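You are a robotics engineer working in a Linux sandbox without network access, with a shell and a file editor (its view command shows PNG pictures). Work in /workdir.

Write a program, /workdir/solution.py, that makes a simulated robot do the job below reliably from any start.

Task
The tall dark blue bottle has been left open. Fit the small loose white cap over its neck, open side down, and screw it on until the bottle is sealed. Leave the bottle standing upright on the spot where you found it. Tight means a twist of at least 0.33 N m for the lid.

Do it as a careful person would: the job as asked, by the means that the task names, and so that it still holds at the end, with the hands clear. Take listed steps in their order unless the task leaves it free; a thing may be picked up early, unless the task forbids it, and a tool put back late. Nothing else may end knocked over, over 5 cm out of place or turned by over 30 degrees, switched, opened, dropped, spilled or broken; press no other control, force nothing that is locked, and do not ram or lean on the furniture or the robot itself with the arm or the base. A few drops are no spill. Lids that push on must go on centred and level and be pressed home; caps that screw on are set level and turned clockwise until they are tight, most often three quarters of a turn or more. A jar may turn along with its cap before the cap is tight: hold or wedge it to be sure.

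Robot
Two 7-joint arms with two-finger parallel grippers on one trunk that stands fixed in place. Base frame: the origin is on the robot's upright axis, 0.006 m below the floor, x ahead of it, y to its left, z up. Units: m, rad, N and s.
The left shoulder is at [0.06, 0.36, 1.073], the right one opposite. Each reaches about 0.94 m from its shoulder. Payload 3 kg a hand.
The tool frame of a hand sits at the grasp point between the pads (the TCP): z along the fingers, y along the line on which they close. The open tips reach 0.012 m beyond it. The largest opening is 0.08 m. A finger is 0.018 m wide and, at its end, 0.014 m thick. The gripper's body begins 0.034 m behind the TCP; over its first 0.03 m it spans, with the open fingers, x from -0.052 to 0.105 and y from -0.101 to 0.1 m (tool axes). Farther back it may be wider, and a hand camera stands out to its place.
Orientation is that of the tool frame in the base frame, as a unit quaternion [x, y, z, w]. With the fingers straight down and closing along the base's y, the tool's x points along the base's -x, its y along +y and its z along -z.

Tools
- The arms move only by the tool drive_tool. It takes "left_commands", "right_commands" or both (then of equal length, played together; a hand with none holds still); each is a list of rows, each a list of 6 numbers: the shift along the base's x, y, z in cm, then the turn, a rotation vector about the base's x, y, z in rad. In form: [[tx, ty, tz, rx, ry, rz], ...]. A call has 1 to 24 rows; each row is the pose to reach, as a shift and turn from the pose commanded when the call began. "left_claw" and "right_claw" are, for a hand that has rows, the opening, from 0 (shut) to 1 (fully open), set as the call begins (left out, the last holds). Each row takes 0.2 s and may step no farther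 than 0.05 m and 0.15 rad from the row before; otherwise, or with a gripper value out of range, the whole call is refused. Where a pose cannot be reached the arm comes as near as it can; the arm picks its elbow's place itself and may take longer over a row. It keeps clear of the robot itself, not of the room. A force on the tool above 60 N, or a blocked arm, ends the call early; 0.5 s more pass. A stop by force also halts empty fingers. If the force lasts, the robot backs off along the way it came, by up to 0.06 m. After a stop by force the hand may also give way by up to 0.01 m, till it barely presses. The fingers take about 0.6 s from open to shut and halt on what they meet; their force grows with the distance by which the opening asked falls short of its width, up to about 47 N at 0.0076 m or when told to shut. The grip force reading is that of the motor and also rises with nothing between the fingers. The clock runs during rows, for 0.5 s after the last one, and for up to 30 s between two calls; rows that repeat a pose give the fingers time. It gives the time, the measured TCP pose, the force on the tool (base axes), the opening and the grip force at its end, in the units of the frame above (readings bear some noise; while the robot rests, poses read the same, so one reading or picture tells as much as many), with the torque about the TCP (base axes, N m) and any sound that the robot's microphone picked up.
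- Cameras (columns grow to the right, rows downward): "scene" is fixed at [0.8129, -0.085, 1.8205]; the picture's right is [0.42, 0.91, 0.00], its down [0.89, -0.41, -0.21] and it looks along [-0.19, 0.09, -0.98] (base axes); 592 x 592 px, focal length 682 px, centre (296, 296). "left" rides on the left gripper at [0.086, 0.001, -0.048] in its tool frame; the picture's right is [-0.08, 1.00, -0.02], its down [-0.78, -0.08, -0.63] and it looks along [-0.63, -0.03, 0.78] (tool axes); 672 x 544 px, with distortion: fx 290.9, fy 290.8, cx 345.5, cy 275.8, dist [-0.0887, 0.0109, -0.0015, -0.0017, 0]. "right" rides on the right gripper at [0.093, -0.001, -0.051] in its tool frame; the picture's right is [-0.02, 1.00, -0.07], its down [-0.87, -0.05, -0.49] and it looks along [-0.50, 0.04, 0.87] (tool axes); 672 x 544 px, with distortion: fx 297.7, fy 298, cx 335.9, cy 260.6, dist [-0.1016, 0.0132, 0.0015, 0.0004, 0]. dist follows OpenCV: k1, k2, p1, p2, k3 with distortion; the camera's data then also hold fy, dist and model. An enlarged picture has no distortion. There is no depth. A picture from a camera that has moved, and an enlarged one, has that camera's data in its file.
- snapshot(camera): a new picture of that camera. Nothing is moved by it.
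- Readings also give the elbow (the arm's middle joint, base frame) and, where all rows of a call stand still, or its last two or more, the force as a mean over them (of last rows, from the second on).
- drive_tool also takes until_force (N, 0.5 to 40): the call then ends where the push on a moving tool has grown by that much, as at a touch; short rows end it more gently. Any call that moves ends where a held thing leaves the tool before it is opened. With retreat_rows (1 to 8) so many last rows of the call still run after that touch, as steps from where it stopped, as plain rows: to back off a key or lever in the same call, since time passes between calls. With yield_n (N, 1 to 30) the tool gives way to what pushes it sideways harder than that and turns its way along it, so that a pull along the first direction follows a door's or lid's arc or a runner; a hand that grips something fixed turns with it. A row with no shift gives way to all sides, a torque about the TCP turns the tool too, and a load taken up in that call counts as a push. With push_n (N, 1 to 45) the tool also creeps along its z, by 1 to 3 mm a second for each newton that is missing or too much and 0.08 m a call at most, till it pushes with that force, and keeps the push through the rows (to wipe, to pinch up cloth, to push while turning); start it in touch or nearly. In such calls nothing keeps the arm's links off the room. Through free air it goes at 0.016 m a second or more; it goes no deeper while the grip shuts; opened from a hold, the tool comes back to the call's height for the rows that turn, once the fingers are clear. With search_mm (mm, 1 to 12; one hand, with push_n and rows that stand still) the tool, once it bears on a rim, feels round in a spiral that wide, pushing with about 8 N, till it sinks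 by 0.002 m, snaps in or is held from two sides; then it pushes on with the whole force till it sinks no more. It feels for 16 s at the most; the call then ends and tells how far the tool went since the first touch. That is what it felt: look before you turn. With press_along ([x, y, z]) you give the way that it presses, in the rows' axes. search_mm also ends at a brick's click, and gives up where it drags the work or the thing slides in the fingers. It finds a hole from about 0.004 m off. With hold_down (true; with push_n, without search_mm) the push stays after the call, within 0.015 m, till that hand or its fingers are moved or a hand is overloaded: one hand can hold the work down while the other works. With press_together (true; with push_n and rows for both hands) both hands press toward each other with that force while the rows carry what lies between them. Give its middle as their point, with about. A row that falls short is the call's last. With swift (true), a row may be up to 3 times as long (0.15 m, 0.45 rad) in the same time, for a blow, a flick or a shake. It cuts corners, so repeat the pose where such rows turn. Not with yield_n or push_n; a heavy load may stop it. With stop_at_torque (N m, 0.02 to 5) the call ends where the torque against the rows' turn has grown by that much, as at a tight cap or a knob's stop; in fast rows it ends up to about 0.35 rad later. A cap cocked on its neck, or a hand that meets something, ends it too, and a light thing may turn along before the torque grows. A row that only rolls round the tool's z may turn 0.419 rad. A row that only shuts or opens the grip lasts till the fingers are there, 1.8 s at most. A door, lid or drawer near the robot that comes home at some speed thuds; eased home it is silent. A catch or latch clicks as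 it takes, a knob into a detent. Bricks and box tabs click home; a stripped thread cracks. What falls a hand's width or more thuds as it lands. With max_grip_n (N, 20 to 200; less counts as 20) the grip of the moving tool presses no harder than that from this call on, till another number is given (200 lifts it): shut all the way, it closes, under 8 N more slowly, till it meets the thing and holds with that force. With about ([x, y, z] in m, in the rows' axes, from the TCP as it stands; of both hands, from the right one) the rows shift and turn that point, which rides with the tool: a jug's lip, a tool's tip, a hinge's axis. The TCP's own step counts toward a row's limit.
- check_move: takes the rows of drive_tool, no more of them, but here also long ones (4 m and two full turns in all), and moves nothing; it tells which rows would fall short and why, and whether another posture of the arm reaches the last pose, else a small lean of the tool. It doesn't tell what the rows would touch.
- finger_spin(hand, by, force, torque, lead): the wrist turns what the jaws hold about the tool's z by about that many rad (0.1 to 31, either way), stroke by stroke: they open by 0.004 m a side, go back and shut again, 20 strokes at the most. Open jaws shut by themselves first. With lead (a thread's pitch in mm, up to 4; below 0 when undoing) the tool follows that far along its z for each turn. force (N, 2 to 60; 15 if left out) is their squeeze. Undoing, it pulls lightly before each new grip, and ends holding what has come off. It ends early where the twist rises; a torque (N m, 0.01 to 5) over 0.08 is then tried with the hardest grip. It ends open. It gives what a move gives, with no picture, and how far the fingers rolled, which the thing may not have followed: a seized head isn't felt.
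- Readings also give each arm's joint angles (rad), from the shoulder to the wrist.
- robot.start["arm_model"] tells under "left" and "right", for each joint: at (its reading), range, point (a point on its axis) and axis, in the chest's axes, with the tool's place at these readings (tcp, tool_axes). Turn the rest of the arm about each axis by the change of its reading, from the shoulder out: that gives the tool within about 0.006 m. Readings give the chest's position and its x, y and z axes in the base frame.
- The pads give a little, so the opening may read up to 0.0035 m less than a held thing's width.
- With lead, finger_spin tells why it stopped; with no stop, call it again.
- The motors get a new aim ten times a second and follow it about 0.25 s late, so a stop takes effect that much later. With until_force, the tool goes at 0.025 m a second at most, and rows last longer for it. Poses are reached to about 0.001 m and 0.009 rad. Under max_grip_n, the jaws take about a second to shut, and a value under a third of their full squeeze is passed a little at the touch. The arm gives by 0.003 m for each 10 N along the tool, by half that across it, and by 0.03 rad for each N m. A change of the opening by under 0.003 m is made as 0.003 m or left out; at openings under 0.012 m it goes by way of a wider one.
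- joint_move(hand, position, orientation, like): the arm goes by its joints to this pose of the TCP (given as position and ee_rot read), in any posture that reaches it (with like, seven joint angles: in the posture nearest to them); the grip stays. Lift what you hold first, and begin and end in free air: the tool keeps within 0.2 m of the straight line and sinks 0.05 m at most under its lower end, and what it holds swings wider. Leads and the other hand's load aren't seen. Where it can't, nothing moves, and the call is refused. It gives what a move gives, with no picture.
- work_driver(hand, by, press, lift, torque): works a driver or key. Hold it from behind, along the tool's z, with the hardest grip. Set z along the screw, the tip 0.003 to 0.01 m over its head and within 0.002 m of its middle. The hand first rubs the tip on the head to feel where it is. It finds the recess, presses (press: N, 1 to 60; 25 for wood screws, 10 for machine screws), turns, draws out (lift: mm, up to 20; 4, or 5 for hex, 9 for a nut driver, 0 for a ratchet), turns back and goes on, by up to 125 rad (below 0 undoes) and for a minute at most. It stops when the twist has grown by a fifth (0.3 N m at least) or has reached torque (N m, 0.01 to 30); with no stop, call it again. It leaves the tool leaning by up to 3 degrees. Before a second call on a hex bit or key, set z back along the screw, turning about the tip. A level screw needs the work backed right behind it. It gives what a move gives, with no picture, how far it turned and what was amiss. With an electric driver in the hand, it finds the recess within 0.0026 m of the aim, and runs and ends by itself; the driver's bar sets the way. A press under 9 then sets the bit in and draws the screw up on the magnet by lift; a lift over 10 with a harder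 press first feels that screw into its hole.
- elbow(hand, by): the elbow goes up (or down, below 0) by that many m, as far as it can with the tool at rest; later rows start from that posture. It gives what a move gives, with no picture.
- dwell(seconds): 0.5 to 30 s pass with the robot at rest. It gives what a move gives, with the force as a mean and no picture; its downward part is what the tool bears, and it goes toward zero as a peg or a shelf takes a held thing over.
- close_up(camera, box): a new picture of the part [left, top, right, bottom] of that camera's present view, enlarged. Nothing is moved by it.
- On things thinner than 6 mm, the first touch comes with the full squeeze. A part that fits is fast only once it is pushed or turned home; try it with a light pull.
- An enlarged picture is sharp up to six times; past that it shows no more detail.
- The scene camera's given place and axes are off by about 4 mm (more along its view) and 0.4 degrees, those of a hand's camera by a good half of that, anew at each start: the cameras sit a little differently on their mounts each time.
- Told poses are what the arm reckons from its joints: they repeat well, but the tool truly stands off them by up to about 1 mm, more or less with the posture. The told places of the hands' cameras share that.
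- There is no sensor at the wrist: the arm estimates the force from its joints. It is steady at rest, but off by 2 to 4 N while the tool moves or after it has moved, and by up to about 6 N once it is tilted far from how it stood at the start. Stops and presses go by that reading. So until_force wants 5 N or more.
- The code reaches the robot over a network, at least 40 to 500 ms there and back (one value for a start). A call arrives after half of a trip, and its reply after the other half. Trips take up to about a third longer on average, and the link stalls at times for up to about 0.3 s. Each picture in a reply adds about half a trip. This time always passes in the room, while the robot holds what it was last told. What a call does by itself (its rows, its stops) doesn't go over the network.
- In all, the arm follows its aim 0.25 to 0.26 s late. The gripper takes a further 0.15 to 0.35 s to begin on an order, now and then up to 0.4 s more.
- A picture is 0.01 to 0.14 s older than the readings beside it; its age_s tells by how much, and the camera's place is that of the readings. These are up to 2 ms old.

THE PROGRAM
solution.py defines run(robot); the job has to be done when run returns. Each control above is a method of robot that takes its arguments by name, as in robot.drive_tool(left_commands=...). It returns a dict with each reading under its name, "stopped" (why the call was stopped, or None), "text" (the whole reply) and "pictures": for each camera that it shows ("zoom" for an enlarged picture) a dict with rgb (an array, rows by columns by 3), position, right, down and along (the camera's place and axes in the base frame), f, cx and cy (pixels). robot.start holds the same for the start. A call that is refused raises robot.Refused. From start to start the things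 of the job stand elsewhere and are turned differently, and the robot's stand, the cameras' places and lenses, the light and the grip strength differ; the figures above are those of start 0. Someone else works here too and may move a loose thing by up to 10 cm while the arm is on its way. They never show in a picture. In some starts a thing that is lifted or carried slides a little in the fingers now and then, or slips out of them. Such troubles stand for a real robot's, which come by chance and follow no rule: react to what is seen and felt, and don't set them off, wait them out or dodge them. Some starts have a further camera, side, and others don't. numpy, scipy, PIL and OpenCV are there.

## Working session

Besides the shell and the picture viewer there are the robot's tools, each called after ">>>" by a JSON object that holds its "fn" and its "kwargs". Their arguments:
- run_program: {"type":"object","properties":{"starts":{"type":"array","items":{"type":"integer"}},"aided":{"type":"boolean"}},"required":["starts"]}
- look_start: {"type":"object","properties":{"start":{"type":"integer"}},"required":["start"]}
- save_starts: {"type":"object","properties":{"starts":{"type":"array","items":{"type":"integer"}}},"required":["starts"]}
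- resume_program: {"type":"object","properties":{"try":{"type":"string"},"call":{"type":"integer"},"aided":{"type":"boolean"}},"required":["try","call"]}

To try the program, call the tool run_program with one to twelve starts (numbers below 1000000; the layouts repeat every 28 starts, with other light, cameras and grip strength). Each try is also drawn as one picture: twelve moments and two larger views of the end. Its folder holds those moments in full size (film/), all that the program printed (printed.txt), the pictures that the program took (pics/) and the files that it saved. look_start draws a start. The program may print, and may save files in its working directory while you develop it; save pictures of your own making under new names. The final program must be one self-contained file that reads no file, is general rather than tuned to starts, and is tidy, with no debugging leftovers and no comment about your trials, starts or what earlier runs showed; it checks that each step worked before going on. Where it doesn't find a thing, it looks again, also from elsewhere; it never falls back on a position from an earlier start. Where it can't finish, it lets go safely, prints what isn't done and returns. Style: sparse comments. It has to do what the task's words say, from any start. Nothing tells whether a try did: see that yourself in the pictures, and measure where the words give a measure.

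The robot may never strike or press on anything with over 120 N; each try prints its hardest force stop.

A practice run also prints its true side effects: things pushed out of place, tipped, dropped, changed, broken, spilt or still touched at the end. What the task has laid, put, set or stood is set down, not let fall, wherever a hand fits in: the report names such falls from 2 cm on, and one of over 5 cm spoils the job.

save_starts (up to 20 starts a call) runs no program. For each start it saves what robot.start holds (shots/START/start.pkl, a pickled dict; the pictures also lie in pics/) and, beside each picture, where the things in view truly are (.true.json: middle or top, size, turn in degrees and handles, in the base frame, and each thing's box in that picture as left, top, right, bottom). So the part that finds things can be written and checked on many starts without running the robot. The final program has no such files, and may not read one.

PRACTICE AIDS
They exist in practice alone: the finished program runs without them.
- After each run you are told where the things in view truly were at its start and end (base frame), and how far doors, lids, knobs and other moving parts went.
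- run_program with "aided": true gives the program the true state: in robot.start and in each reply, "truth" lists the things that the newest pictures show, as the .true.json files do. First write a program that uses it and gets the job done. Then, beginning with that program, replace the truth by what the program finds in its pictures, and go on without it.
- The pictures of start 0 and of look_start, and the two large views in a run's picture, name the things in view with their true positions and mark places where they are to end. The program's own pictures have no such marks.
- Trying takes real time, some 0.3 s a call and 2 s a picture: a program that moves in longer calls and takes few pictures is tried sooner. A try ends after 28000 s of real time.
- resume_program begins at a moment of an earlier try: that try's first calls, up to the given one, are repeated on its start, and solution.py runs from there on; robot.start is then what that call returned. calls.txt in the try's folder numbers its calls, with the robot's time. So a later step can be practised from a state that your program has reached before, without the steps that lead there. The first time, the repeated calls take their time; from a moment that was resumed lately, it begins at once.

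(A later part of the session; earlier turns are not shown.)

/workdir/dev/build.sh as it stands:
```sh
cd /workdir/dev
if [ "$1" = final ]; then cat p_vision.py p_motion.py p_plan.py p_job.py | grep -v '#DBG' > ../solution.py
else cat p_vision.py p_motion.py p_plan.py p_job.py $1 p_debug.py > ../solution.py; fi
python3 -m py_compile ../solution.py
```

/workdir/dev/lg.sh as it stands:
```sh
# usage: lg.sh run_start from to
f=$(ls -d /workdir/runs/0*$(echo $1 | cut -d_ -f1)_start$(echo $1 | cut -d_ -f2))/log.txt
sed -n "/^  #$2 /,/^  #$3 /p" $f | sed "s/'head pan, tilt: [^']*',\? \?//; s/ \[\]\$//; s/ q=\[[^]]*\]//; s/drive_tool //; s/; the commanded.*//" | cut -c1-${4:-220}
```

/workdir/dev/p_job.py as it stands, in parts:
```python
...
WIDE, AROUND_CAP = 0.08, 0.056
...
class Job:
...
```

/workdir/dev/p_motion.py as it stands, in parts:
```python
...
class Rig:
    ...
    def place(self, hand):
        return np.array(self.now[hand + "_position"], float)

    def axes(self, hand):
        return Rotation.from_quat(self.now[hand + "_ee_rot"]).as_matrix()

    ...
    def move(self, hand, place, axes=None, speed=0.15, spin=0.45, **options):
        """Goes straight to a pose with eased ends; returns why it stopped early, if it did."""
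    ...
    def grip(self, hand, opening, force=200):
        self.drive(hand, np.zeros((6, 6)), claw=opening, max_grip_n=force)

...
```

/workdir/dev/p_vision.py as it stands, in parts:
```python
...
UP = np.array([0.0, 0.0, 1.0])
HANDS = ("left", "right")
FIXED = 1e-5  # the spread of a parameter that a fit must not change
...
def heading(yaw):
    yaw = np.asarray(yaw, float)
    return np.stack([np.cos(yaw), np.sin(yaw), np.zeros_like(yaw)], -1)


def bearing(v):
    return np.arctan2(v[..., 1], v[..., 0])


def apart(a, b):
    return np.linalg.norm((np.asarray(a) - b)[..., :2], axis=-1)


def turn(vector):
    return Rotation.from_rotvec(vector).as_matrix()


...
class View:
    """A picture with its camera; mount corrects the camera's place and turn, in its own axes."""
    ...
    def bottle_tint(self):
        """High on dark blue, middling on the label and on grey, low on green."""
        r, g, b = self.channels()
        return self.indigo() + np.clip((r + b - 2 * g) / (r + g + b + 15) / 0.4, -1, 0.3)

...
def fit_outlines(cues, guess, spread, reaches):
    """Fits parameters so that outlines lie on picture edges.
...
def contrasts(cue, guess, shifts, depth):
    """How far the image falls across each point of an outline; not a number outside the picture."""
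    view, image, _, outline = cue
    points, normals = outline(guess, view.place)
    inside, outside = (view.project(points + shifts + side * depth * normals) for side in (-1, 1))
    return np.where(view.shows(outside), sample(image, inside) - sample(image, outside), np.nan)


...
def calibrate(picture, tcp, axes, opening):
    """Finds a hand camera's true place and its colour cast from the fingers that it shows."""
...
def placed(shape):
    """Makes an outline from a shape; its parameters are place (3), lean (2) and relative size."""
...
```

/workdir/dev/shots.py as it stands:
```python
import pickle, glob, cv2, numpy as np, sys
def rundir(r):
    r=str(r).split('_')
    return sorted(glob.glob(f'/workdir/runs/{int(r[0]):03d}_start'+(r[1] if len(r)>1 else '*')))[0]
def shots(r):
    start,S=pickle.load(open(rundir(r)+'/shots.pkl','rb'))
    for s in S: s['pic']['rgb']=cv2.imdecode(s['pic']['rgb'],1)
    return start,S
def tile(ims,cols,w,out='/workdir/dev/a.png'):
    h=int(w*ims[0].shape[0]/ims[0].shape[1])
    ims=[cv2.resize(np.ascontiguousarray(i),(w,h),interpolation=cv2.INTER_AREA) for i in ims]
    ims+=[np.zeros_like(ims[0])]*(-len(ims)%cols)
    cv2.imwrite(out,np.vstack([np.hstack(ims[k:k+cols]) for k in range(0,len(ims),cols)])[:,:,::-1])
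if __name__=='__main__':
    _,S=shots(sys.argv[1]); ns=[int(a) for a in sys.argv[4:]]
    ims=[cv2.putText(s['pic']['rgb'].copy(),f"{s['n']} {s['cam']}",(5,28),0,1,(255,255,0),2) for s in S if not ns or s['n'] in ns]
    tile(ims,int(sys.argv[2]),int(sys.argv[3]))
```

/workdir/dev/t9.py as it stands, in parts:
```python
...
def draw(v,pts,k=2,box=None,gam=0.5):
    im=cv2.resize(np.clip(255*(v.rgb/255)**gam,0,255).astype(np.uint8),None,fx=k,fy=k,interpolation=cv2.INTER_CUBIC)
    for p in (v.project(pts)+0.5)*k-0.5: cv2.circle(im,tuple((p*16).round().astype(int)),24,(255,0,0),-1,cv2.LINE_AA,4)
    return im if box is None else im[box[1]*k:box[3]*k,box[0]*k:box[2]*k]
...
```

```bash
cd /workdir; ls runs/015_start109; sh dev/lg.sh 15_109 1 140 170 | grep -v "snap\|sight\|joint \["
```

```text
calls.txt
film
film.png
log.txt
pics
printed.txt
shots.pkl
solution.py
  #1 t=2.8  L [0.5102, 0.2685, 1.1832] F[-0.2, 2.3, -1.1] T[-0.17, -0.02, 0.09] o=0.0802 g=0.1 
  #2 t=5.5  R [0.4719, -0.1556, 1.1828] F[-2.2, 0.0, 1.0] T[-0.21, -0.09, -0.11] o=0.0802 g=0.0 
Plan(cost=np.float64(-0.1514626780403499), capper='right', mover='left', work_spot=array([0.68  , 0.1   , 0.7341]), cap_spot=None, side_spot=None)
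  #3 t=7.2  L [0.5114, 0.2689, 1.1828] F[-2.4, 2.2, 1.3] T[-0.2, -0.35, 0.07] o=0.0802 g=0.0 
  #4 t=12.0 joint_move {'position': [0.609, 0.249, 1.173], 'orientation': [0.67, -0.226, 0.67, 0.226], 'like': [-0.9, 0.8, 1.2, 2.2, 2.4, 0.7, -0.4]} L [0.609, 0.2487, 1.
  #5 t=14.6  L [0.6362, 0.1893, 1.0042] F[1.5, 0.9, 0.9] T[0.12, 0.14, 0.0] o=0.0802 g=0.1 
  #7 t=17.7  L [0.655, 0.1745, 0.8341] F[-0.8, 2.6, -0.6] T[0.04, -0.01, -0.08] o=0.0802 g=0.1 
  #9 t=20.1  L [0.6901, 0.1482, 0.834] F[0.1, 0.0, -0.5] T[0.04, 0.01, 0.05] o=0.0802 g=0.1 
  #11 t=22.5  L [0.7027, 0.1399, 0.834] F[-0.7, 1.0, -0.4] T[-0.03, 0.04, 0.03] o=0.0802 g=0.0 
  #12 t=25.1  L [0.734, 0.1147, 0.8342] F[1.2, 2.1, -1.1] T[-0.08, -0.03, -0.15] o=0.0802 g=0.1 
  #13 t=27.6 {'max_grip_n': 200, 'left_claw': 0.0} L [0.734, 0.115, 0.8347] F[3.8, 3.7, -0.1] T[0.01, -0.06, -0.13] o=0.0692 g=35.0 
check cap [ 0.6595 -0.0636  0.7418] 2.9679928331019676 ('scene', 'right', 'left')
  #17 t=31.4  L [0.7338, 0.1148, 0.8484] F[-0.6, 1.5, -6.8] T[-0.03, -0.04, -0.01] o=0.0692 g=34.3 
  #18 t=35.0 {'until_force': 8} L [0.6769, 0.1033, 0.8479] F[0.7, 0.1, -4.7] T[0.1, 0.14, -0.01] o=0.0692 g=34.7 
  #19 t=38.1 {'until_force': 6} L [0.6764, 0.1028, 0.8406] F[0.1, 1.7, -5.2] T[-0.02, -0.08, -0.05] o=0.0692 g=34.6 ["stopped in row 11 (left hand): the force on the tool
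  #20 t=39.7 {'until_force': 6} L [0.6764, 0.1028, 0.8406] F[0.3, 1.8, -5.3] T[-0.05, -0.06, -0.08] o=0.0692 g=34.6 ["stopped in row 4 (left hand): the force on the tool 
  #21 t=41.3 {'until_force': 6} L [0.6764, 0.1029, 0.8406] F[0.4, 1.8, -5.5] T[-0.04, -0.08, -0.1] o=0.0692 g=34.6 ["stopped in row 4 (left hand): the force on the tool c
  #22 t=43.8 {'max_grip_n': 200, 'left_claw': 1.0} L [0.6771, 0.1028, 0.8405] F[0.6, 1.2, -0.1] T[0.04, 0.02, 0.03] o=0.0802 g=0.1 
  #23 t=45.5  L [0.6768, 0.103, 0.8345] F[1.7, 0.2, 1.1] T[0.1, 0.07, -0.01] o=0.0802 g=0.1 
  #24 t=48.0 {'max_grip_n': 200, 'left_claw': 0.0} L [0.6777, 0.1039, 0.8345] F[3.5, 2.8, 2.2] T[0.13, -0.12, -0.07] o=0.0692 g=34.7 
  #25 t=51.0  R [0.6597, -0.0616, 1.0537] F[-1.2, 0.7, 1.6] T[-0.23, 0.01, 0.06] o=0.0802 g=0.1 
  #27 t=54.3 {'right_claw': 1.0} R [0.6601, -0.0647, 0.8617] F[-0.5, 0.8, 1.5] T[-0.31, -0.03, -0.06] o=0.0802 g=0.1 
  #29 t=57.0 {'right_claw': 1.0} R [0.6616, -0.0639, 0.7875] F[-2.0, 0.8, 0.8] T[-0.27, -0.12, -0.02] o=0.0802 g=0.0 
  #31 t=60.4 {'right_claw': 0.7} R [0.6609, -0.0636, 0.7503] F[-1.3, 0.7, 0.4] T[-0.34, 0.07, 0.09] o=0.0559 g=0.1 
  #33 t=64.3 {'max_grip_n': 20, 'right_claw': 0.0} R [0.6609, -0.0636, 0.7505] F[-1.3, 0.6, 0.4] T[-0.33, 0.07, 0.06] o=0.0369 g=21.1 
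  #34 t=66.3  R [0.661, -0.064, 0.7757] F[-2.6, 1.6, 0.1] T[-0.38, -0.26, 0.04] o=0.0369 g=21.1 
  #35 t=70.6  R [0.6608, -0.0637, 1.0564] F[-2.1, 1.2, 0.9] T[-0.4, -0.2, -0.09] o=0.0365 g=18.8 
  #36 t=73.6  R [0.6817, 0.101, 1.0324] F[-1.3, 0.1, 1.0] T[-0.27, -0.31, 0.06] o=0.0365 g=19.6 
held cap [-0.4878 -0.5382  8.6178] [ 0.0357 -0.1905] 0.84
mouth [ 0.678   0.1018  0.983   0.     -0.      1.0043] 0.9166666666666666
miss [ -4.4523   0.9493 -33.0105] False
  #38 t=76.4  R [0.6766, 0.1022, 1.0045] F[-0.4, 0.3, 1.9] T[-0.16, -0.05, 0.0] o=0.0365 g=19.7 
held cap [-0.6948 -0.3096  8.6744] [ 0.156  -0.3808] 0.84
mouth [ 0.678   0.102   0.9831  0.     -0.      1.0048] 0.9166666666666666
miss [ 0.6116 -0.4606 -4.9421] False
  #40 t=78.6  R [0.6771, 0.1013, 1.0041] F[-0.9, 0.0, 1.9] T[-0.14, -0.11, 0.04] o=0.0365 g=19.6 
held cap [-1.0227 -0.5064  8.54  ] [ 0.0226 -0.1671] 0.84
mouth [ 0.6782  0.1018  0.9832  0.     -0.      1.0054] 0.8833333333333333
miss [-0.0512  0.303  -4.6521] False
  #42 t=83.6 {'until_force': 6} R [0.6773, 0.1018, 0.9905] F[-1.7, -0.3, 1.9] T[-0.12, -0.22, -0.01] o=0.0365 g=19.9 ["stopped in row 17 (right hand): the force on the to
sunk 0.0089 2
  #43 t=86.1 {'max_grip_n': 200, 'right_claw': 0.7} R [0.6776, 0.1009, 0.9906] F[-1.8, 0.0, 0.8] T[-0.21, -0.2, -0.07] o=0.0566 g=0.0 
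  #44 t=89.0  R [0.6789, 0.1027, 0.9877] F[-1.7, 0.4, -0.1] T[-0.09, 0.08, -0.06] o=0.0566 g=0.1 
seat [0.6787 0.1021 0.9819 0.0002 0.009  1.0022] 0.78 0.9834941437497468 0.9666666666666667 depth 0.009348488649259488
  #46 t=93.0 {'max_grip_n': 20, 'right_claw': 0.0} R [0.6783, 0.1029, 0.9879] F[-2.0, -0.2, 0.1] T[-0.05, -0.04, -0.03] o=0.0369 g=20.9 
  #47 t=94.8 {'push_n': 5} R [0.6783, 0.1029, 0.9876] F[-0.3, 1.3, 4.9] T[-0.24, 0.08, -0.05] o=0.0369 g=20.1 
  #48 t=96.7 {'push_n': 5} R [0.6781, 0.1026, 0.9871] F[-1.1, 0.8, 4.8] T[-0.32, 0.2, -0.09] o=0.0369 g=20.6 
  #49 t=98.6 {'push_n': 5} R [0.6782, 0.1026, 0.9868] F[-0.8, -0.6, 5.2] T[-0.02, 0.17, -0.19] o=0.0369 g=20.5 
  #50 t=100.5 {'push_n': 5} R [0.6783, 0.1028, 0.9866] F[-0.4, 0.0, 5.6] T[-0.12, -0.09, -0.05] o=0.0369 g=20.3 
stroke 20 [0.08 0.06 0.   0.05] idle -0.02
  #51 t=103.3 {'max_grip_n': 200, 'right_claw': 0.7} R [0.6783, 0.1028, 0.9866] F[0.8, 0.5, 0.9] T[-0.1, 0.02, -0.09] o=0.0559 g=0.0 
  #52 t=107.6  R [0.679, 0.1018, 0.9855] F[-1.1, -0.6, 1.1] T[-0.14, -0.13, 0.06] o=0.0559 g=0.1 
  #53 t=109.0  R [0.679, 0.1019, 0.988] F[-0.1, 0.5, 1.3] T[-0.24, -0.09, -0.05] o=0.0559 g=0.1 
seat [0.6787 0.1023 0.9804 0.0103 0.0038 1.0022] 0.78 0.9831180727072413 0.9666666666666667 depth 0.010423143281514023
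  #55 t=112.8 {'max_grip_n': 20, 'right_claw': 0.0} R [0.6786, 0.1019, 0.988] F[-0.3, 0.3, 1.2] T[-0.26, -0.01, -0.06] o=0.0369 g=16.8 
  #56 t=114.7 {'push_n': 5} R [0.678, 0.1019, 0.9876] F[-1.6, 2.2, 5.6] T[-0.44, -0.06, -0.1] o=0.0369 g=17.2 
  #57 t=116.5 {'push_n': 5} R [0.6779, 0.1022, 0.9873] F[-2.5, 0.4, 6.5] T[-0.33, 0.07, -0.08] o=0.0369 g=17.2 
  #58 t=118.4 {'push_n': 5} R [0.6777, 0.1025, 0.9867] F[-2.4, 0.0, 3.3] T[-0.15, -0.01, -0.06] o=0.0369 g=17.0 
  #59 t=120.2 {'push_n': 5} R [0.6779, 0.1022, 0.9865] F[-1.6, 1.1, 5.1] T[-0.11, 0.02, -0.09] o=0.0369 g=16.6 
stroke 20 [-0.03 -0.04 -0.04 -0.08] idle 0.01
  #60 t=122.7 {'max_grip_n': 200, 'right_claw': 0.7} R [0.6779, 0.1022, 0.9847] F[-1.7, -0.9, 2.4] T[0.11, -0.11, -0.02] o=0.0559 g=0.0 
  #61 t=127.0  R [0.6796, 0.1019, 0.9855] F[-1.7, 0.6, 0.6] T[-0.19, -0.1, 0.02] o=0.0559 g=0.2 
seat [ 0.6788  0.1019  0.9795 -0.0083  0.0129  1.0022] 0.7 0.9834204702165718 0.9333333333333333 depth 0.011676847336510497
  #63 t=130.8 {'max_grip_n': 20, 'right_claw': 0.0} R [0.6787, 0.1026, 0.9858] F[-3.0, 0.2, 1.3] T[-0.2, -0.25, 0.06] o=0.0369 g=20.8 
  #64 t=132.8 {'push_n': 5} R [0.6788, 0.1027, 0.9855] F[-2.0, -0.5, 2.1] T[-0.19, 0.1, 0.05] o=0.0369 g=20.5 
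  #65 t=134.6 {'push_n': 5} R [0.6788, 0.1025, 0.9851] F[-2.0, 1.2, 5.5] T[-0.39, 0.03, 0.79] o=0.0369 g=21.1 
stroke 20 [0.06 0.87] idle -0.01
  #66 t=137.5 {'max_grip_n': 200, 'right_claw': 0.7} R [0.6788, 0.1022, 0.9852] F[-0.5, 1.4, 1.8] T[-0.44, -0.09, -0.03] o=0.0559 g=0.1 
  #67 t=139.2  R [0.679, 0.1023, 0.9835] F[-2.5, 0.5, 0.5] T[-0.4, -0.23, -0.24] o=0.0559 g=0.1 
  #68 t=140.6  R [0.6793, 0.1015, 0.9859] F[-1.5, 0.4, 2.7] T[-0.42, -0.07, -0.26] o=0.0559 g=0.0 
seat [ 0.6784  0.1024  0.9787  0.0057 -0.0018  1.0022] 0.82 0.9830046251238705 0.9 depth 0.01201684987742787
  #70 t=143.7 {'max_grip_n': 200, 'right_claw': 0.0} R [0.679, 0.1014, 0.986] F[-2.6, 1.6, 1.6] T[-0.35, -0.06, -0.26] o=0.0365 g=34.6 
  #71 t=145.5  R [0.6789, 0.1016, 0.986] F[-2.5, 0.8, 1.5] T[-0.36, -0.11, -0.12] o=0.0365 g=34.5 
  #72 t=147.1  R [0.6788, 0.1018, 0.986] F[-2.9, 1.7, 1.2] T[-0.33, -0.08, 0.2] o=0.0365 g=34.8 
  #73 t=148.8  R [0.6789, 0.1016, 0.9862] F[-3.5, 2.0, 0.4] T[-0.34, -0.2, 0.45] o=0.0365 g=34.8 
NOTE stroke 200 [0.16 0.42 0.68] idle -0.12
  #74 t=151.3 {'max_grip_n': 200, 'right_claw': 0.7} R [0.6789, 0.1017, 0.9862] F[-2.8, 0.4, 0.5] T[-0.34, -0.24, -0.11] o=0.0555 g=0.0 
seat [ 0.6784  0.1023  0.9785  0.006  -0.0006  1.0022] 0.78 0.982753520660538 1.0 depth 0.012007696010341094
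NOTE depth 12.0 lean 0.3
  #76 t=154.4 {'max_grip_n': 200, 'right_claw': 1.0} R [0.6789, 0.1017, 0.9862] F[-2.8, 0.4, 0.4] T[-0.35, -0.24, -0.12] o=0.0794 g=0.1 
  #77 t=156.4  R [0.6787, 0.1013, 1.0108] F[-2.6, -0.5, 0.8] T[-0.21, -0.1, -0.09] o=0.0794 g=0.1 
  #78 t=158.3  R [0.6768, 0.0998, 1.056] F[-0.5, 0.6, 0.3] T[-0.28, -0.02, -0.17] o=0.0794 g=0.0 
  #79 t=162.0  R [0.4664, -0.1451, 1.1828] F[-1.8, -0.2, 2.1] T[-0.07, -0.04, -0.02] o=0.0794 g=0.0 
  #80 t=164.0  L [0.6781, 0.1038, 0.8486] F[-0.2, 1.6, -5.9] T[0.03, -0.08, 0.0] o=0.0695 g=35.0 
  #81 t=167.6 {'until_force': 8} L [0.7335, 0.1151, 0.8496] F[1.1, 0.2, -5.5] T[-0.01, -0.04, 0.07] o=0.0699 g=34.7 
  #82 t=171.2 {'until_force': 6} L [0.7341, 0.1155, 0.8374] F[0.4, 1.6, -2.5] T[0.07, 0.17, 0.01] o=0.0699 g=34.6 ["stopped in row 14 (left hand): the force on the tool c
  #83 t=173.7 {'max_grip_n': 200, 'left_claw': 1.0} L [0.7345, 0.1158, 0.8377] F[1.2, 2.8, -0.8] T[0.0, 0.1, -0.03] o=0.0802 g=0.0 
  #84 t=175.1  R [0.4723, -0.1562, 1.1827] F[-1.9, 1.6, 1.0] T[-0.25, -0.08, -0.14] o=0.0794 g=0.1 
  #85 t=178.4  L [0.6708, 0.1642, 0.8371] F[0.4, -0.4, -0.2] T[-0.03, -0.02, 0.17] o=0.0802 g=0.0 
  #86 t=181.2  L [0.6546, 0.1763, 1.0575] F[1.9, 1.5, -1.1] T[-0.08, 0.02, -0.08] o=0.0802 g=0.0 
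  #87 t=183.6  L [0.6089, 0.2489, 1.1728] F[1.2, 1.5, 1.0] T[0.02, 0.03, -0.11] o=0.0802 g=0.1 
  #88 t=185.1  L [0.6091, 0.2494, 1.1727] F[0.9, 1.5, -0.2] T[-0.04, -0.02, -0.08] o=0.0802 g=0.1 
  #89 t=190.4 joint_move {'position': [0.511, 0.269, 1.183], 'orientation': [0.174, 0.985, 0.0, 0.0], 'like': [0.2, -0.2, 0.1, 2.0, 0.0, 1.35, 0.3]} L [0.5104, 0.2693, 1.
  #90 t=191.9  R [0.4726, -0.1561, 1.184] F[-2.2, 1.2, 1.1] T[-0.13, -0.04, 0.07] o=0.0794 g=0.2 
recognise [0.7274 0.1319 0.7367] 0.88 None 0.0 ()
  #94 t=195.6  L [0.5124, 0.2775, 1.183] F[-0.1, 0.4, 0.6] T[-0.02, -0.12, 0.09] o=0.0802 g=0.0 
  #95 t=197.1  R [0.4667, -0.1459, 1.1824] F[-2.0, 1.9, 1.7] T[-0.42, -0.21, -0.01] o=0.0794 g=0.0 
  #96 t=198.5  L [0.512, 0.2783, 1.183] F[-0.8, 0.1, 0.5] T[-0.04, -0.15, 0.02] o=0.0802 g=0.0 
  #97 t=203.4 joint_move {'position': [0.611, 0.26, 1.173], 'orientation': [0.672, -0.219, 0.672, 0.219], 'like': [-0.9, 0.8, 1.2, 2.2, 2.4, 0.7, -0.4]} L [0.6111, 0.2604
  #98 t=205.9  L [0.6271, 0.2051, 1.0056] F[0.8, 0.5, 0.5] T[0.1, 0.09, 0.13] o=0.0802 g=0.0 
  #100 t=209.0  L [0.6457, 0.1947, 0.8361] F[0.3, 1.5, -1.4] T[-0.14, 0.03, -0.08] o=0.0802 g=0.1 
  #102 t=211.2  L [0.6812, 0.1684, 0.8366] F[1.1, 0.2, 0.3] T[0.07, 0.02, 0.04] o=0.0802 g=0.0 
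  #104 t=213.5  L [0.693, 0.1599, 0.8354] F[0.1, 1.9, 0.3] T[0.03, 0.06, -0.03] o=0.0802 g=0.0 
  #105 t=216.2  L [0.7261, 0.1362, 0.8359] F[-1.0, 1.7, -0.6] T[0.03, -0.11, -0.05] o=0.0802 g=0.2 
  #106 t=218.6 {'max_grip_n': 200, 'left_claw': 0.0} L [0.7271, 0.1356, 0.8366] F[0.4, 1.0, 0.5] T[0.16, 0.05, -0.15] o=0.068 g=35.6 
  #107 t=222.0  L [0.7267, 0.1357, 0.8502] F[2.8, 1.1, -1.7] T[-0.11, -0.07, -0.14] o=0.068 g=34.7 
  #108 t=224.2 {'until_force': 8} L [0.734, 0.1148, 0.8497] F[-1.2, 0.5, 0.7] T[0.02, 0.09, 0.23] o=0.068 g=35.0 
  #109 t=226.3 {'until_force': 6} L [0.7339, 0.115, 0.8491] F[-0.9, 1.0, 1.1] T[0.11, 0.07, 0.13] o=0.068 g=34.7 ["stopped in row 6 (left hand): the force on the tool cha
  #110 t=228.1 {'until_force': 6} L [0.7339, 0.115, 0.8491] F[-0.1, 0.7, 1.2] T[0.09, -0.01, 0.11] o=0.068 g=34.7 ["stopped in row 4 (left hand): the force on the tool ch
  #111 t=229.8 {'until_force': 6} L [0.7339, 0.115, 0.8491] F[0.4, 0.9, 1.3] T[0.11, 0.03, 0.1] o=0.068 g=35.1 ["stopped in row 4 (left hand): the force on the tool chang
  #112 t=233.0 {'max_grip_n': 200, 'left_claw': 1.0} L [0.7337, 0.1149, 0.8483] F[-0.4, 1.8, 0.1] T[-0.09, 0.04, 0.06] o=0.0802 g=0.1 
  #113 t=234.6  R [0.4719, -0.1568, 1.1826] F[-2.0, 0.4, 1.3] T[-0.16, -0.21, 0.07] o=0.0794 g=0.0 
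  #114 t=238.0  L [0.6691, 0.1619, 0.8487] F[2.3, 0.2, -0.8] T[0.06, -0.08, -0.09] o=0.0802 g=0.0 
  #115 t=240.9  L [0.6529, 0.1735, 1.0681] F[0.5, 2.3, -0.3] T[0.08, -0.02, -0.05] o=0.0802 g=0.1 
  #116 t=243.2  L [0.6086, 0.249, 1.1729] F[1.9, 0.2, -1.0] T[-0.03, -0.11, 0.04] o=0.0802 g=0.1 
  #117 t=244.7  L [0.6093, 0.248, 1.1731] F[1.0, 1.8, -0.6] T[0.07, -0.08, 0.02] o=0.0802 g=0.1 
  #118 t=249.4 joint_move {'position': [0.511, 0.268, 1.183], 'orientation': [0.174, 0.985, 0.0, 0.0], 'like': [0.2, -0.2, 0.1, 2.0, 0.0, 1.35, 0.3]} L [0.5109, 0.2688, 1
  #119 t=250.9  R [0.4727, -0.1564, 1.1835] F[-0.9, 0.5, 0.8] T[-0.32, -0.03, -0.05] o=0.0794 g=0.0 
recognise [0.7336 0.1144 0.7359] 0.88 None 0.0 ()
Done: the cap is tight and the bottle stands where it was found.
```

View /workdir/runs/015_start109/film.png

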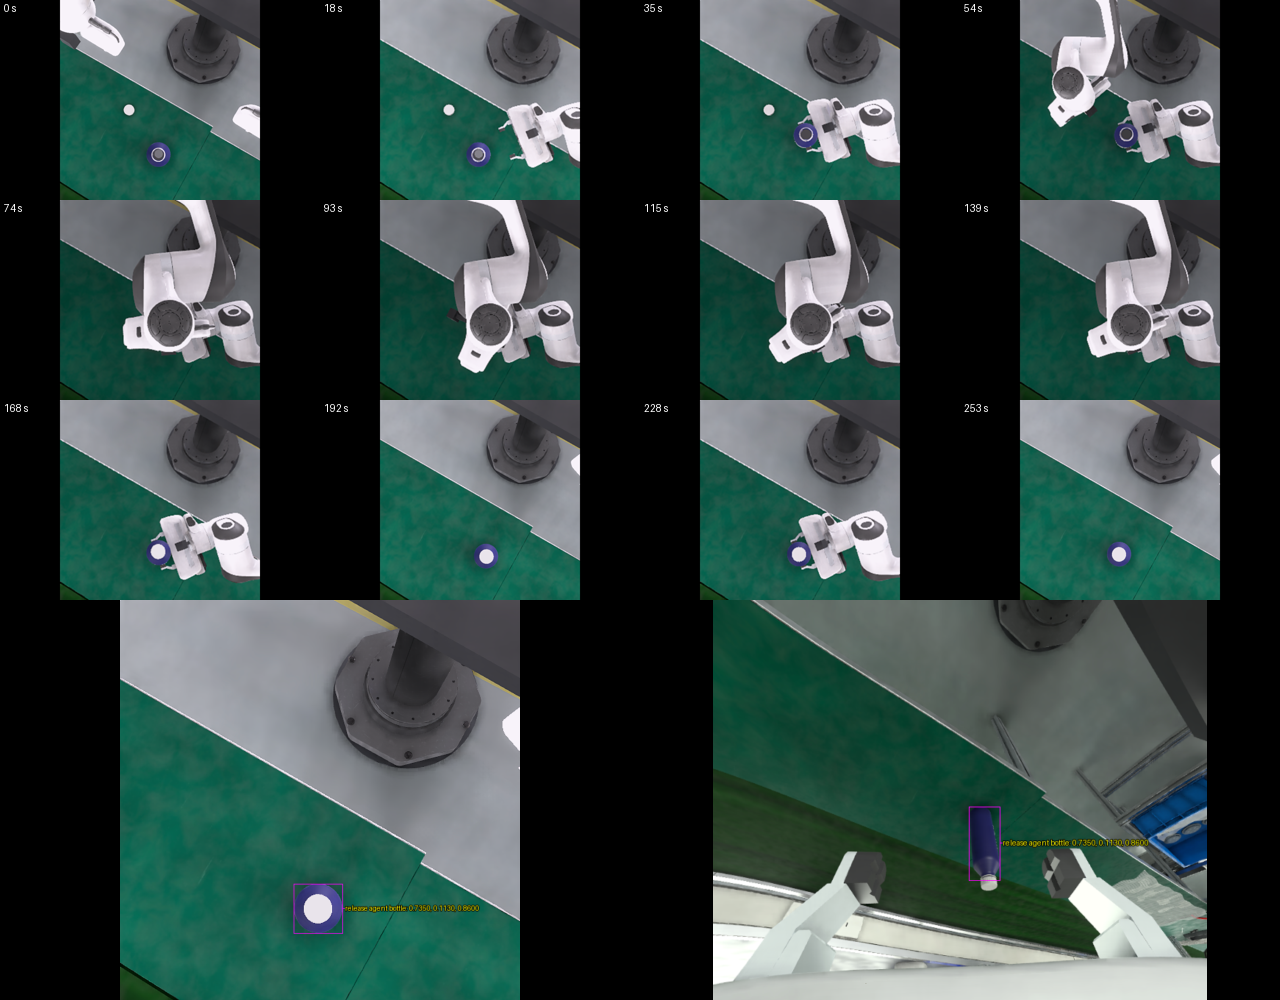

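```bash
cd /workdir; sed -n 76,88p runs/015_start109/calls.txt | cut -c1-150; cat > dev/x_probe.py <<'E'


def run(robot):
    job = Job(robot); rig = job.rig; hand = "left"
    def look():
        rig.look("left"); rig.look("right")
    look()
    rig.grip(hand, WIDE)
    look(); look()
    for k in range(4):
        rig.move(hand, rig.place(hand) - 0.02 * heading(bearing(rig.axes(hand)[:, 2])), speed=0.04)
        look()
E
sh dev/build.sh x_probe.py
```

```text
76 154.4 s drive_tool
77 156.4 s drive_tool
78 158.3 s drive_tool
79 162.0 s drive_tool
80 164.0 s drive_tool
81 167.6 s drive_tool
82 171.2 s drive_tool
83 173.7 s drive_tool
84 175.1 s drive_tool
85 178.4 s drive_tool
86 181.2 s drive_tool
87 183.6 s drive_tool
88 185.1 s drive_tool
```

>>> {"fn": "resume_program", "kwargs": {"try": "015_start109", "call": 82, "aided": true}}

```text
start 109: the program ran to its end; ended at 190 s after 22 calls; force stops 0; side effects: none; picture: runs/016_start109/film.png
truly, at the start (base frame, m): release agent bottle middle [0.737, 0.113, 0.86], turned 115.0 degrees
truly, at the end (base frame, m): release agent bottle middle [0.729, 0.133, 0.86], turned 152.0 degrees
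cpu 1.0
```

```bash
cd /workdir; cut -c1-200 runs/016_start109/log.txt; python3 dev/shots.py 16_109 4 400 1 2 4 5 9 12 15 18
```

```text
  #1 snap left [([0.734, 0.113, 0.861], 114.0, 3)]
  #2 snap right [([0.734, 0.113, 0.861], 114.0, 3)]
  #3 t=176.4 drive_tool {'max_grip_n': 200, 'left_claw': 1.0} L [0.7332, 0.115, 0.837] F[0.2, 1.0, -0.7] T[-0.01, 0.08, 0.0] o=0.0798 g=0.0 q=[-0.7,1.3,1.0,1.8,2.3,0.7,-0.4] 
  #4 snap left [([0.737, 0.117, 0.861], 114.0, 2)]
  #5 snap right [([0.738, 0.117, 0.86], 114.0, 2)]
  #6 snap left [([0.738, 0.117, 0.86], 114.0, 2)]
  #7 snap right [([0.738, 0.117, 0.86], 114.0, 2)]
  #8 t=180.4 drive_tool  L [0.7182, 0.1276, 0.8378] F[3.0, 1.3, 1.1] T[0.15, -0.08, -0.03] o=0.0802 g=0.2 q=[-0.7,1.2,1.0,1.9,2.3,0.7,-0.4] 
  #9 snap left [([0.731, 0.123, 0.861], 129.0, 3)]
  #10 snap right [([0.731, 0.123, 0.861], 129.0, 3)]
  #11 t=183.3 drive_tool  L [0.7026, 0.1394, 0.837] F[3.7, 2.0, -0.9] T[0.03, -0.07, -0.09] o=0.0802 g=0.1 q=[-0.8,1.2,1.0,2.0,2.3,0.7,-0.5] 
  #12 snap left [([0.731, 0.129, 0.86], 146.0, 1)]
  #13 snap right [([0.731, 0.129, 0.86], 146.0, 1)]
  #14 t=186.2 drive_tool  L [0.6864, 0.1515, 0.8373] F[2.4, 0.9, -0.4] T[-0.09, -0.04, -0.07] o=0.0798 g=0.0 q=[-0.8,1.2,1.0,2.0,2.3,0.8,-0.5] 
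  #15 snap left [([0.729, 0.133, 0.86], 152.0, 0)]
  #16 snap right [([0.729, 0.133, 0.86], 152.0, 0)]
  #17 t=189.1 drive_tool  L [0.671, 0.1639, 0.8374] F[1.0, 0.2, -1.3] T[0.01, -0.12, 0.05] o=0.0798 g=0.0 q=[-0.9,1.2,1.0,2.1,2.3,0.8,-0.5] 
  #18 snap left [([0.729, 0.133, 0.86], 152.0, 0)]
  #19 snap right [([0.729, 0.133, 0.86], 152.0, 0)]
```

View /workdir/dev/a.png

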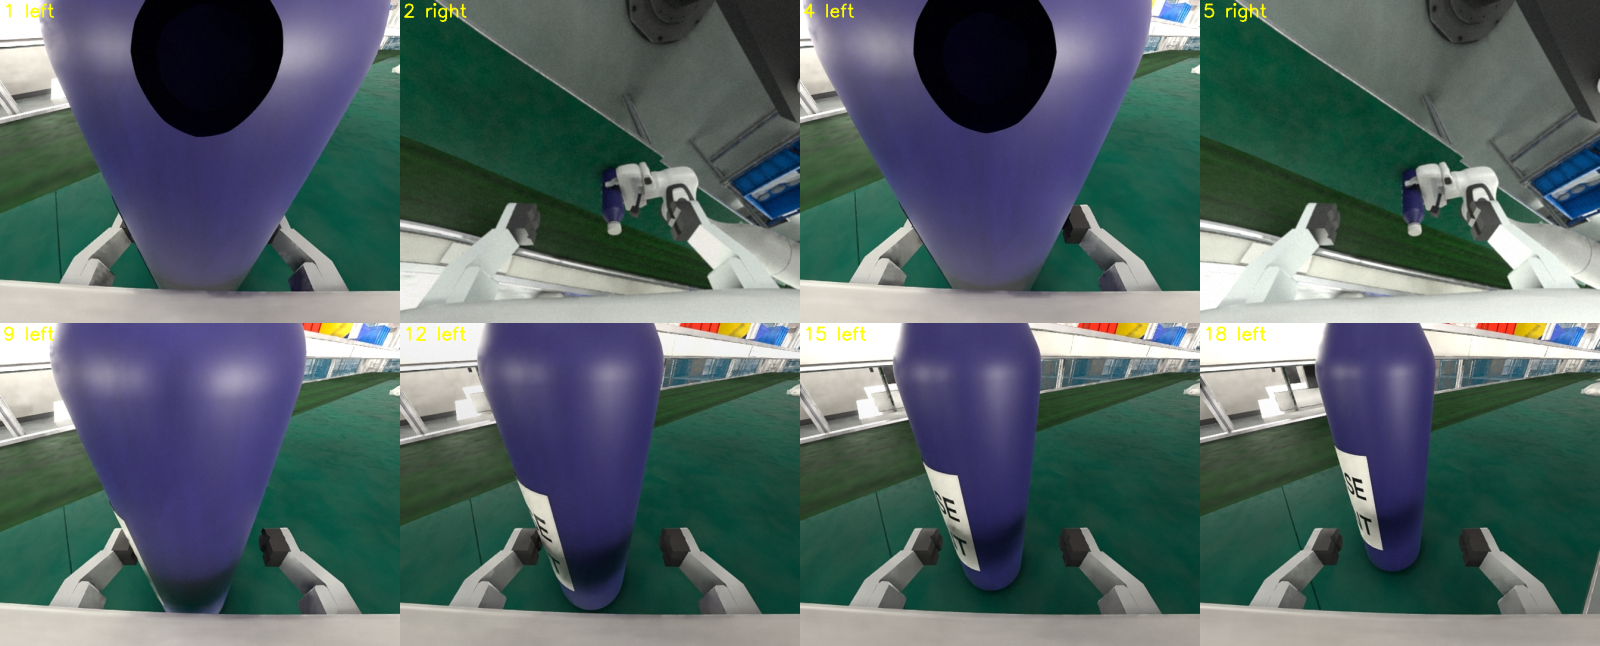

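```bash
cd /workdir; cat dev/t7.py | head -40; cat dev/t9.py | head -20
```

```text
import sys; sys.path.insert(0,'/workdir/dev')
exec(open('/workdir/dev/p_vision.py').read())
from shots import *
np.set_printoptions(precision=4, suppress=True, linewidth=200)
def views_of(run):
    st,S=shots(run); L={}
    for h in HANDS:
        m,g,_=calibrate(st['pictures'][h],np.array(st[h+'_position']),Rotation.from_quat(st[h+'_ee_rot']).as_matrix(),st[h+'_opening']); L[h]=(m,g)
    S=S[:90]
    for s in S: s['view']=View(s['pic'],*L.get(s['cam'],()))
    return st,{s['n']:s for s in S}
if __name__=='__main__':
    ims=[]
    for run in ('10_13','10_0'):
        st,S=views_of(run)
        ns=[n for n,s in S.items() if 'sight_bottle' in s['who']]
        for n in (ns[:1] if run=='10_13' else ns[1:4:2]):
            v=S[n]['view']; r,g,b=v.channels(1.0)
            c=(r+b-2*g)/(r+g+b+15)
            ims+= [np.clip(255*(v.rgb/255)**0.5,0,255).astype(np.uint8), np.dstack([np.clip((v.indigo()+.3)/1.3*255,0,255).astype(np.uint8)]*3), np.dstack([np.clip((c+.8)/1.3*255,0,255).astype(np.uint8)]*3)]
            t=[t for t in S[n]['truth'] if t['name']=='release agent bottle'][0]
            p=v.project(np.array(t['centre'])-[0,0,0.09]).round().astype(int); print(v.rgb[p[1]-3:p[1]+3,p[0]-3:p[0]+3].mean((0,1)),v.rgb[p[1]-3:p[1]+3,p[0]-3:p[0]+3].std((0,1)))
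    tile(ims,3,600)
from t7 import *
def draw(v,pts,k=2,box=None,gam=0.5):
    im=cv2.resize(np.clip(255*(v.rgb/255)**gam,0,255).astype(np.uint8),None,fx=k,fy=k,interpolation=cv2.INTER_CUBIC)
    for p in (v.project(pts)+0.5)*k-0.5: cv2.circle(im,tuple((p*16).round().astype(int)),24,(255,0,0),-1,cv2.LINE_AA,4)
    return im if box is None else im[box[1]*k:box[3]*k,box[0]*k:box[2]*k]
if __name__=='__main__':
  ims=[]
  for run,n in (('10_0',30),('10_0',32),('10_7',9)):
    st,S=views_of(run); s=S[n]; v=s['view']
    t=[t for t in s['truth'] if t['name']=='release agent bottle'][0]; true=np.array(t['centre'])-[0,0,t['size'][2]/2]
    foot,size,sh=fit_bottle([v],true,1,0.001,0.002)
    ims.append(draw(v,placed(bottle_shape)(np.r_[foot,0,0,size],v.place)[0],2,(190,0,490,544)))
  tile(ims,3,600)
```

```bash
cd /workdir; cat > dev/t20.py <<'E'
from t9 import *
import glob
def near(v,foot):
    cue=(v,v.bottle_tint(),0.5,placed(bottle_shape))
    return fit_outlines([cue],np.r_[foot,0,0,1],[0.005,0.005,FIXED,0.03,0.03,FIXED],(0.012,0.005,0.002))
ims=[]
for run in ['16_109','12_1','12_10','12_11','12_12','12_14','12_15','12_16','12_17','12_18','12_20','12_21','12_22','11_13','11_3','11_6']:
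    st,S=shots(run)
    if run=='16_109':
        st,_=shots('15_109')
    L={}
    for h in HANDS:
        m,g,_=calibrate(st['pictures'][h],np.array(st[h+'_position']),Rotation.from_quat(st[h+'_ee_rot']).as_matrix(),st[h+'_opening']); L[h]=(m,g)
    for s in S:
        h=s['cam']
        if h not in HANDS: continue
        ax=Rotation.from_quat(s['now'][h+'_ee_rot']).as_matrix(); p=np.array(s['now'][h+'_position'])
        t=[t for t in s['truth'] or [] if t['name']=='release agent bottle']
        if not t or abs(ax[2,2])>.3: continue
        t=t[0]; c=np.array(t['centre'])
        if apart(c,p)>0.02: continue
        v=View(s['pic'],*L[h]); foot=np.r_[(p+0.0045*ax[:,2])[:2],c[2]-0.124]
        b,sh=near(v,foot)
        mid=b[:3]+turn([b[3],b[4],0])@UP*0.124
        falls=contrasts((v,v.bottle_tint(),0.5,placed(bottle_shape)),b,0,0.003)
        print(run,s['n'],'fit',(mid-p)@ax*1000,'true',(c-p)@ax*1000,'tilt',np.degrees(b[3:5]),t['tilt'],sh,np.mean(falls>0.6))
        if len(ims)<8: ims.append(draw(v,placed(bottle_shape)(b,v.place)[0],1))
tile(ims,4,450)
E
cd dev; python3 t20.py
```

```text
16_109 1 fit [23.4181  1.2058  1.4532] true [23.6011  1.9816  1.5066] tilt [ 2.5728 -1.7605] 3 [0.2] 0.28
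16_109 4 fit [23.8762 -3.5808  1.6287] true [24.0002 -3.896   1.8029] tilt [ 2.1175 -1.4484] 2 [0.24] 0.28
16_109 6 fit [22.9118 -4.5036  2.0816] true [22.9993 -4.5132  2.5886] tilt [ 1.8928 -1.0556] 2 [0.2] 0.29333333333333333
16_109 9 fit [23.0263 -4.7954 12.8151] true [23.1617 -4.2783 12.9796] tilt [ 1.458  -2.2381] 3 [0.4533] 0.56
12_1 16 fit [24.2164 -0.3703  2.5989] true [24.2222  0.3045  3.0683] tilt [0.3277 0.2772] 0 [0.1867] 0.28
12_1 45 fit [24.806  -0.2874 11.6216] true [24.8129  0.6502 11.4165] tilt [0.0583 0.3201] 0 [0.3867] 0.37333333333333335
12_1 138 fit [25.7935 -0.1361  3.7606] true [25.7977  0.2775  3.6851] tilt [0.4375 0.2765] 0 [0.1867] 0.29333333333333333
12_1 237 fit [24.5815  0.1275  4.0938] true [24.5827  0.5407  4.4562] tilt [0.3848 0.3117] 0 [0.2] 0.29333333333333333
12_1 341 fit [25.4844 -0.1741  3.0639] true [25.4882  0.3603  3.1246] tilt [0.3509 0.3797] 0 [0.2133] 0.29333333333333333
12_1 347 fit [25.4902 -0.2142  3.0452] true [25.4918  0.4483  3.159 ] tilt [0.3308 0.279 ] 0 [0.1867] 0.29333333333333333
12_1 439 fit [25.5975 -0.2827  3.5313] true [25.6     1.0279  3.7193] tilt [0.3006 0.2408] 0 [0.2] 0.29333333333333333
12_1 483 fit [23.9889 -0.1407  3.4971] true [23.9924  0.1909  3.8635] tilt [0.3206 0.3204] 0 [0.2] 0.29333333333333333
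12_1 522 fit [24.3969 -0.0942  3.7565] true [24.4     0.4762  3.7341] tilt [0.2983 0.308 ] 0 [0.2133] 0.29333333333333333
12_1 559 fit [24.7969 -0.0661  3.4476] true [24.8     0.5446  3.6611] tilt [0.2922 0.307 ] 0 [0.1867] 0.29333333333333333
12_1 656 fit [25.0946 -0.1729  4.0675] true [25.1     0.3294  4.0226] tilt [0.4932 0.246 ] 0 [0.1867] 0.29333333333333333
12_1 759 fit [24.9828 -0.1687  3.9852] true [24.9884  0.4311  3.8165] tilt [0.3666 0.2411] 0 [0.2] 0.29333333333333333
12_1 859 fit [25.1961 -0.2066  3.6797] true [25.2     0.3076  3.5994] tilt [0.3416 0.3301] 0 [0.2133] 0.29333333333333333
12_1 963 fit [24.5912 -0.1093  3.9903] true [24.5944  0.4843  4.4734] tilt [0.3737 0.255 ] 0 [0.2] 0.29333333333333333
12_1 970 fit [24.5909  0.0066  3.8686] true [24.5945  0.6256  4.4688] tilt [0.3594 0.3139] 0 [0.2] 0.29333333333333333
12_1 1067 fit [24.7998 -0.1094  3.1122] true [24.8073  0.6241  3.6795] tilt [0.4875 0.2994] 0 [0.2] 0.29333333333333333
12_1 1168 fit [25.5919  0.0417  4.1796] true [25.5984  1.0213  4.4418] tilt [0.3832 0.3564] 0 [0.2] 0.29333333333333333
12_10 43 fit [23.0099 -1.2887  5.1854] true [23.1     0.2141  3.1312] tilt [ 2.0294 -0.8092] 0 [0.1333] 0.2
12_11 41 fit [22.5914 -0.9535  4.7498] true [22.6084 -0.503   4.0021] tilt [ 0.0056 -0.9845] 0 [0.16] 0.28
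12_12 16 fit [20.4883 -1.203   3.8379] true [20.5     0.0023  2.7586] tilt [ 0.3103 -0.7385] 0 [0.16] 0.26666666666666666
12_12 78 fit [24.0828  0.3844  4.4348] true [24.0955  0.7098  3.6489] tilt [-0.7808 -0.0797] 0 [0.1467] 0.24
12_12 100 fit [23.9587 -0.6572  5.0695] true [24.     -0.536   3.3634] tilt [-0.928  -1.1581] 0 [0.12] 0.28
12_12 141 fit [24.1577 -1.5076  4.3079] true [24.1827  0.002   3.9364] tilt [ 0.3788 -1.0331] 0 [0.1467] 0.25333333333333335
12_14 41 fit [23.9998  0.0511  3.5227] true [24.      0.1354  3.4383] tilt [-0.0458  0.1159] 0 [0.2133] 0.29333333333333333
12_14 63 fit [23.6026  0.4268  3.125 ] true [23.603   0.331   3.4348] tilt [ 0.0067 -0.0224] 0 [0.2] 0.30666666666666664
12_14 91 fit [23.3007  0.498   3.5236] true [23.302   0.3029  3.7968] tilt [-0.0008  0.0199] 0 [0.2] 0.30666666666666664
12_15 41 fit [23.4018  0.202   2.9836] true [23.4043  0.5795  3.3168] tilt [0.2368 0.3545] 0 [0.2133] 0.22666666666666666
12_16 42 fit [22.8775 -0.0112  4.4397] true [22.8902 -0.0462  4.6276] tilt [0.724  0.4299] 0 [0.1733] 0.29333333333333333
12_17 41 fit [23.095  -0.6247  2.9693] true [23.0988 -0.1612  3.119 ] tilt [ 0.1328 -0.3493] 0 [0.16] 0.28
12_18 40 fit [24.2858 -1.8905  6.8862] true [24.3792 -0.2538  4.6313] tilt [ 2.1175 -0.4411] 0 [0.2533] 0.2
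12_20 42 fit [23.5971 -0.4047  2.7919] true [23.6    -0.1121  2.778 ] tilt [-0.1592  0.3573] 0 [0.1867] 0.18666666666666668
12_21 41 fit [23.296  -0.9867  2.7385] true [23.3032 -0.4548  3.5864] tilt [0.4648 0.0371] 0 [0.12] 0.2
12_22 15 fit [21.4953  0.1317  5.6463] true [21.4904 -0.5457  5.9131] tilt [-0.0535  0.1315] 0 [0.1467] 0.30666666666666664
11_13 15 fit [20.0952  0.1714  3.8053] true [20.1    -0.9016  4.4807] tilt [0.3647 0.3588] 0 [0.2133] 0.32
11_3 16 fit [28.9911 -0.0444  3.0373] true [28.9993 -0.3715  3.1867] tilt [0.2878 0.6364] 0 [0.1067] 0.08
11_3 70 fit [23.4913 -0.0887  3.191 ] true [23.5    -0.6907  3.606 ] tilt [-0.2912  0.61  ] 0 [0.1333] 0.17333333333333334
11_3 89 fit [22.6905  0.0169  3.3758] true [22.7     0.0298  2.9831] tilt [0.3001 0.6429] 0 [0.12] 0.17333333333333334
11_6 16 fit [24.6593 -0.9102  4.8936] true [24.6947 -0.9647  4.1689] tilt [-0.1313 -1.3567] 0 [0.1333] 0.32
```

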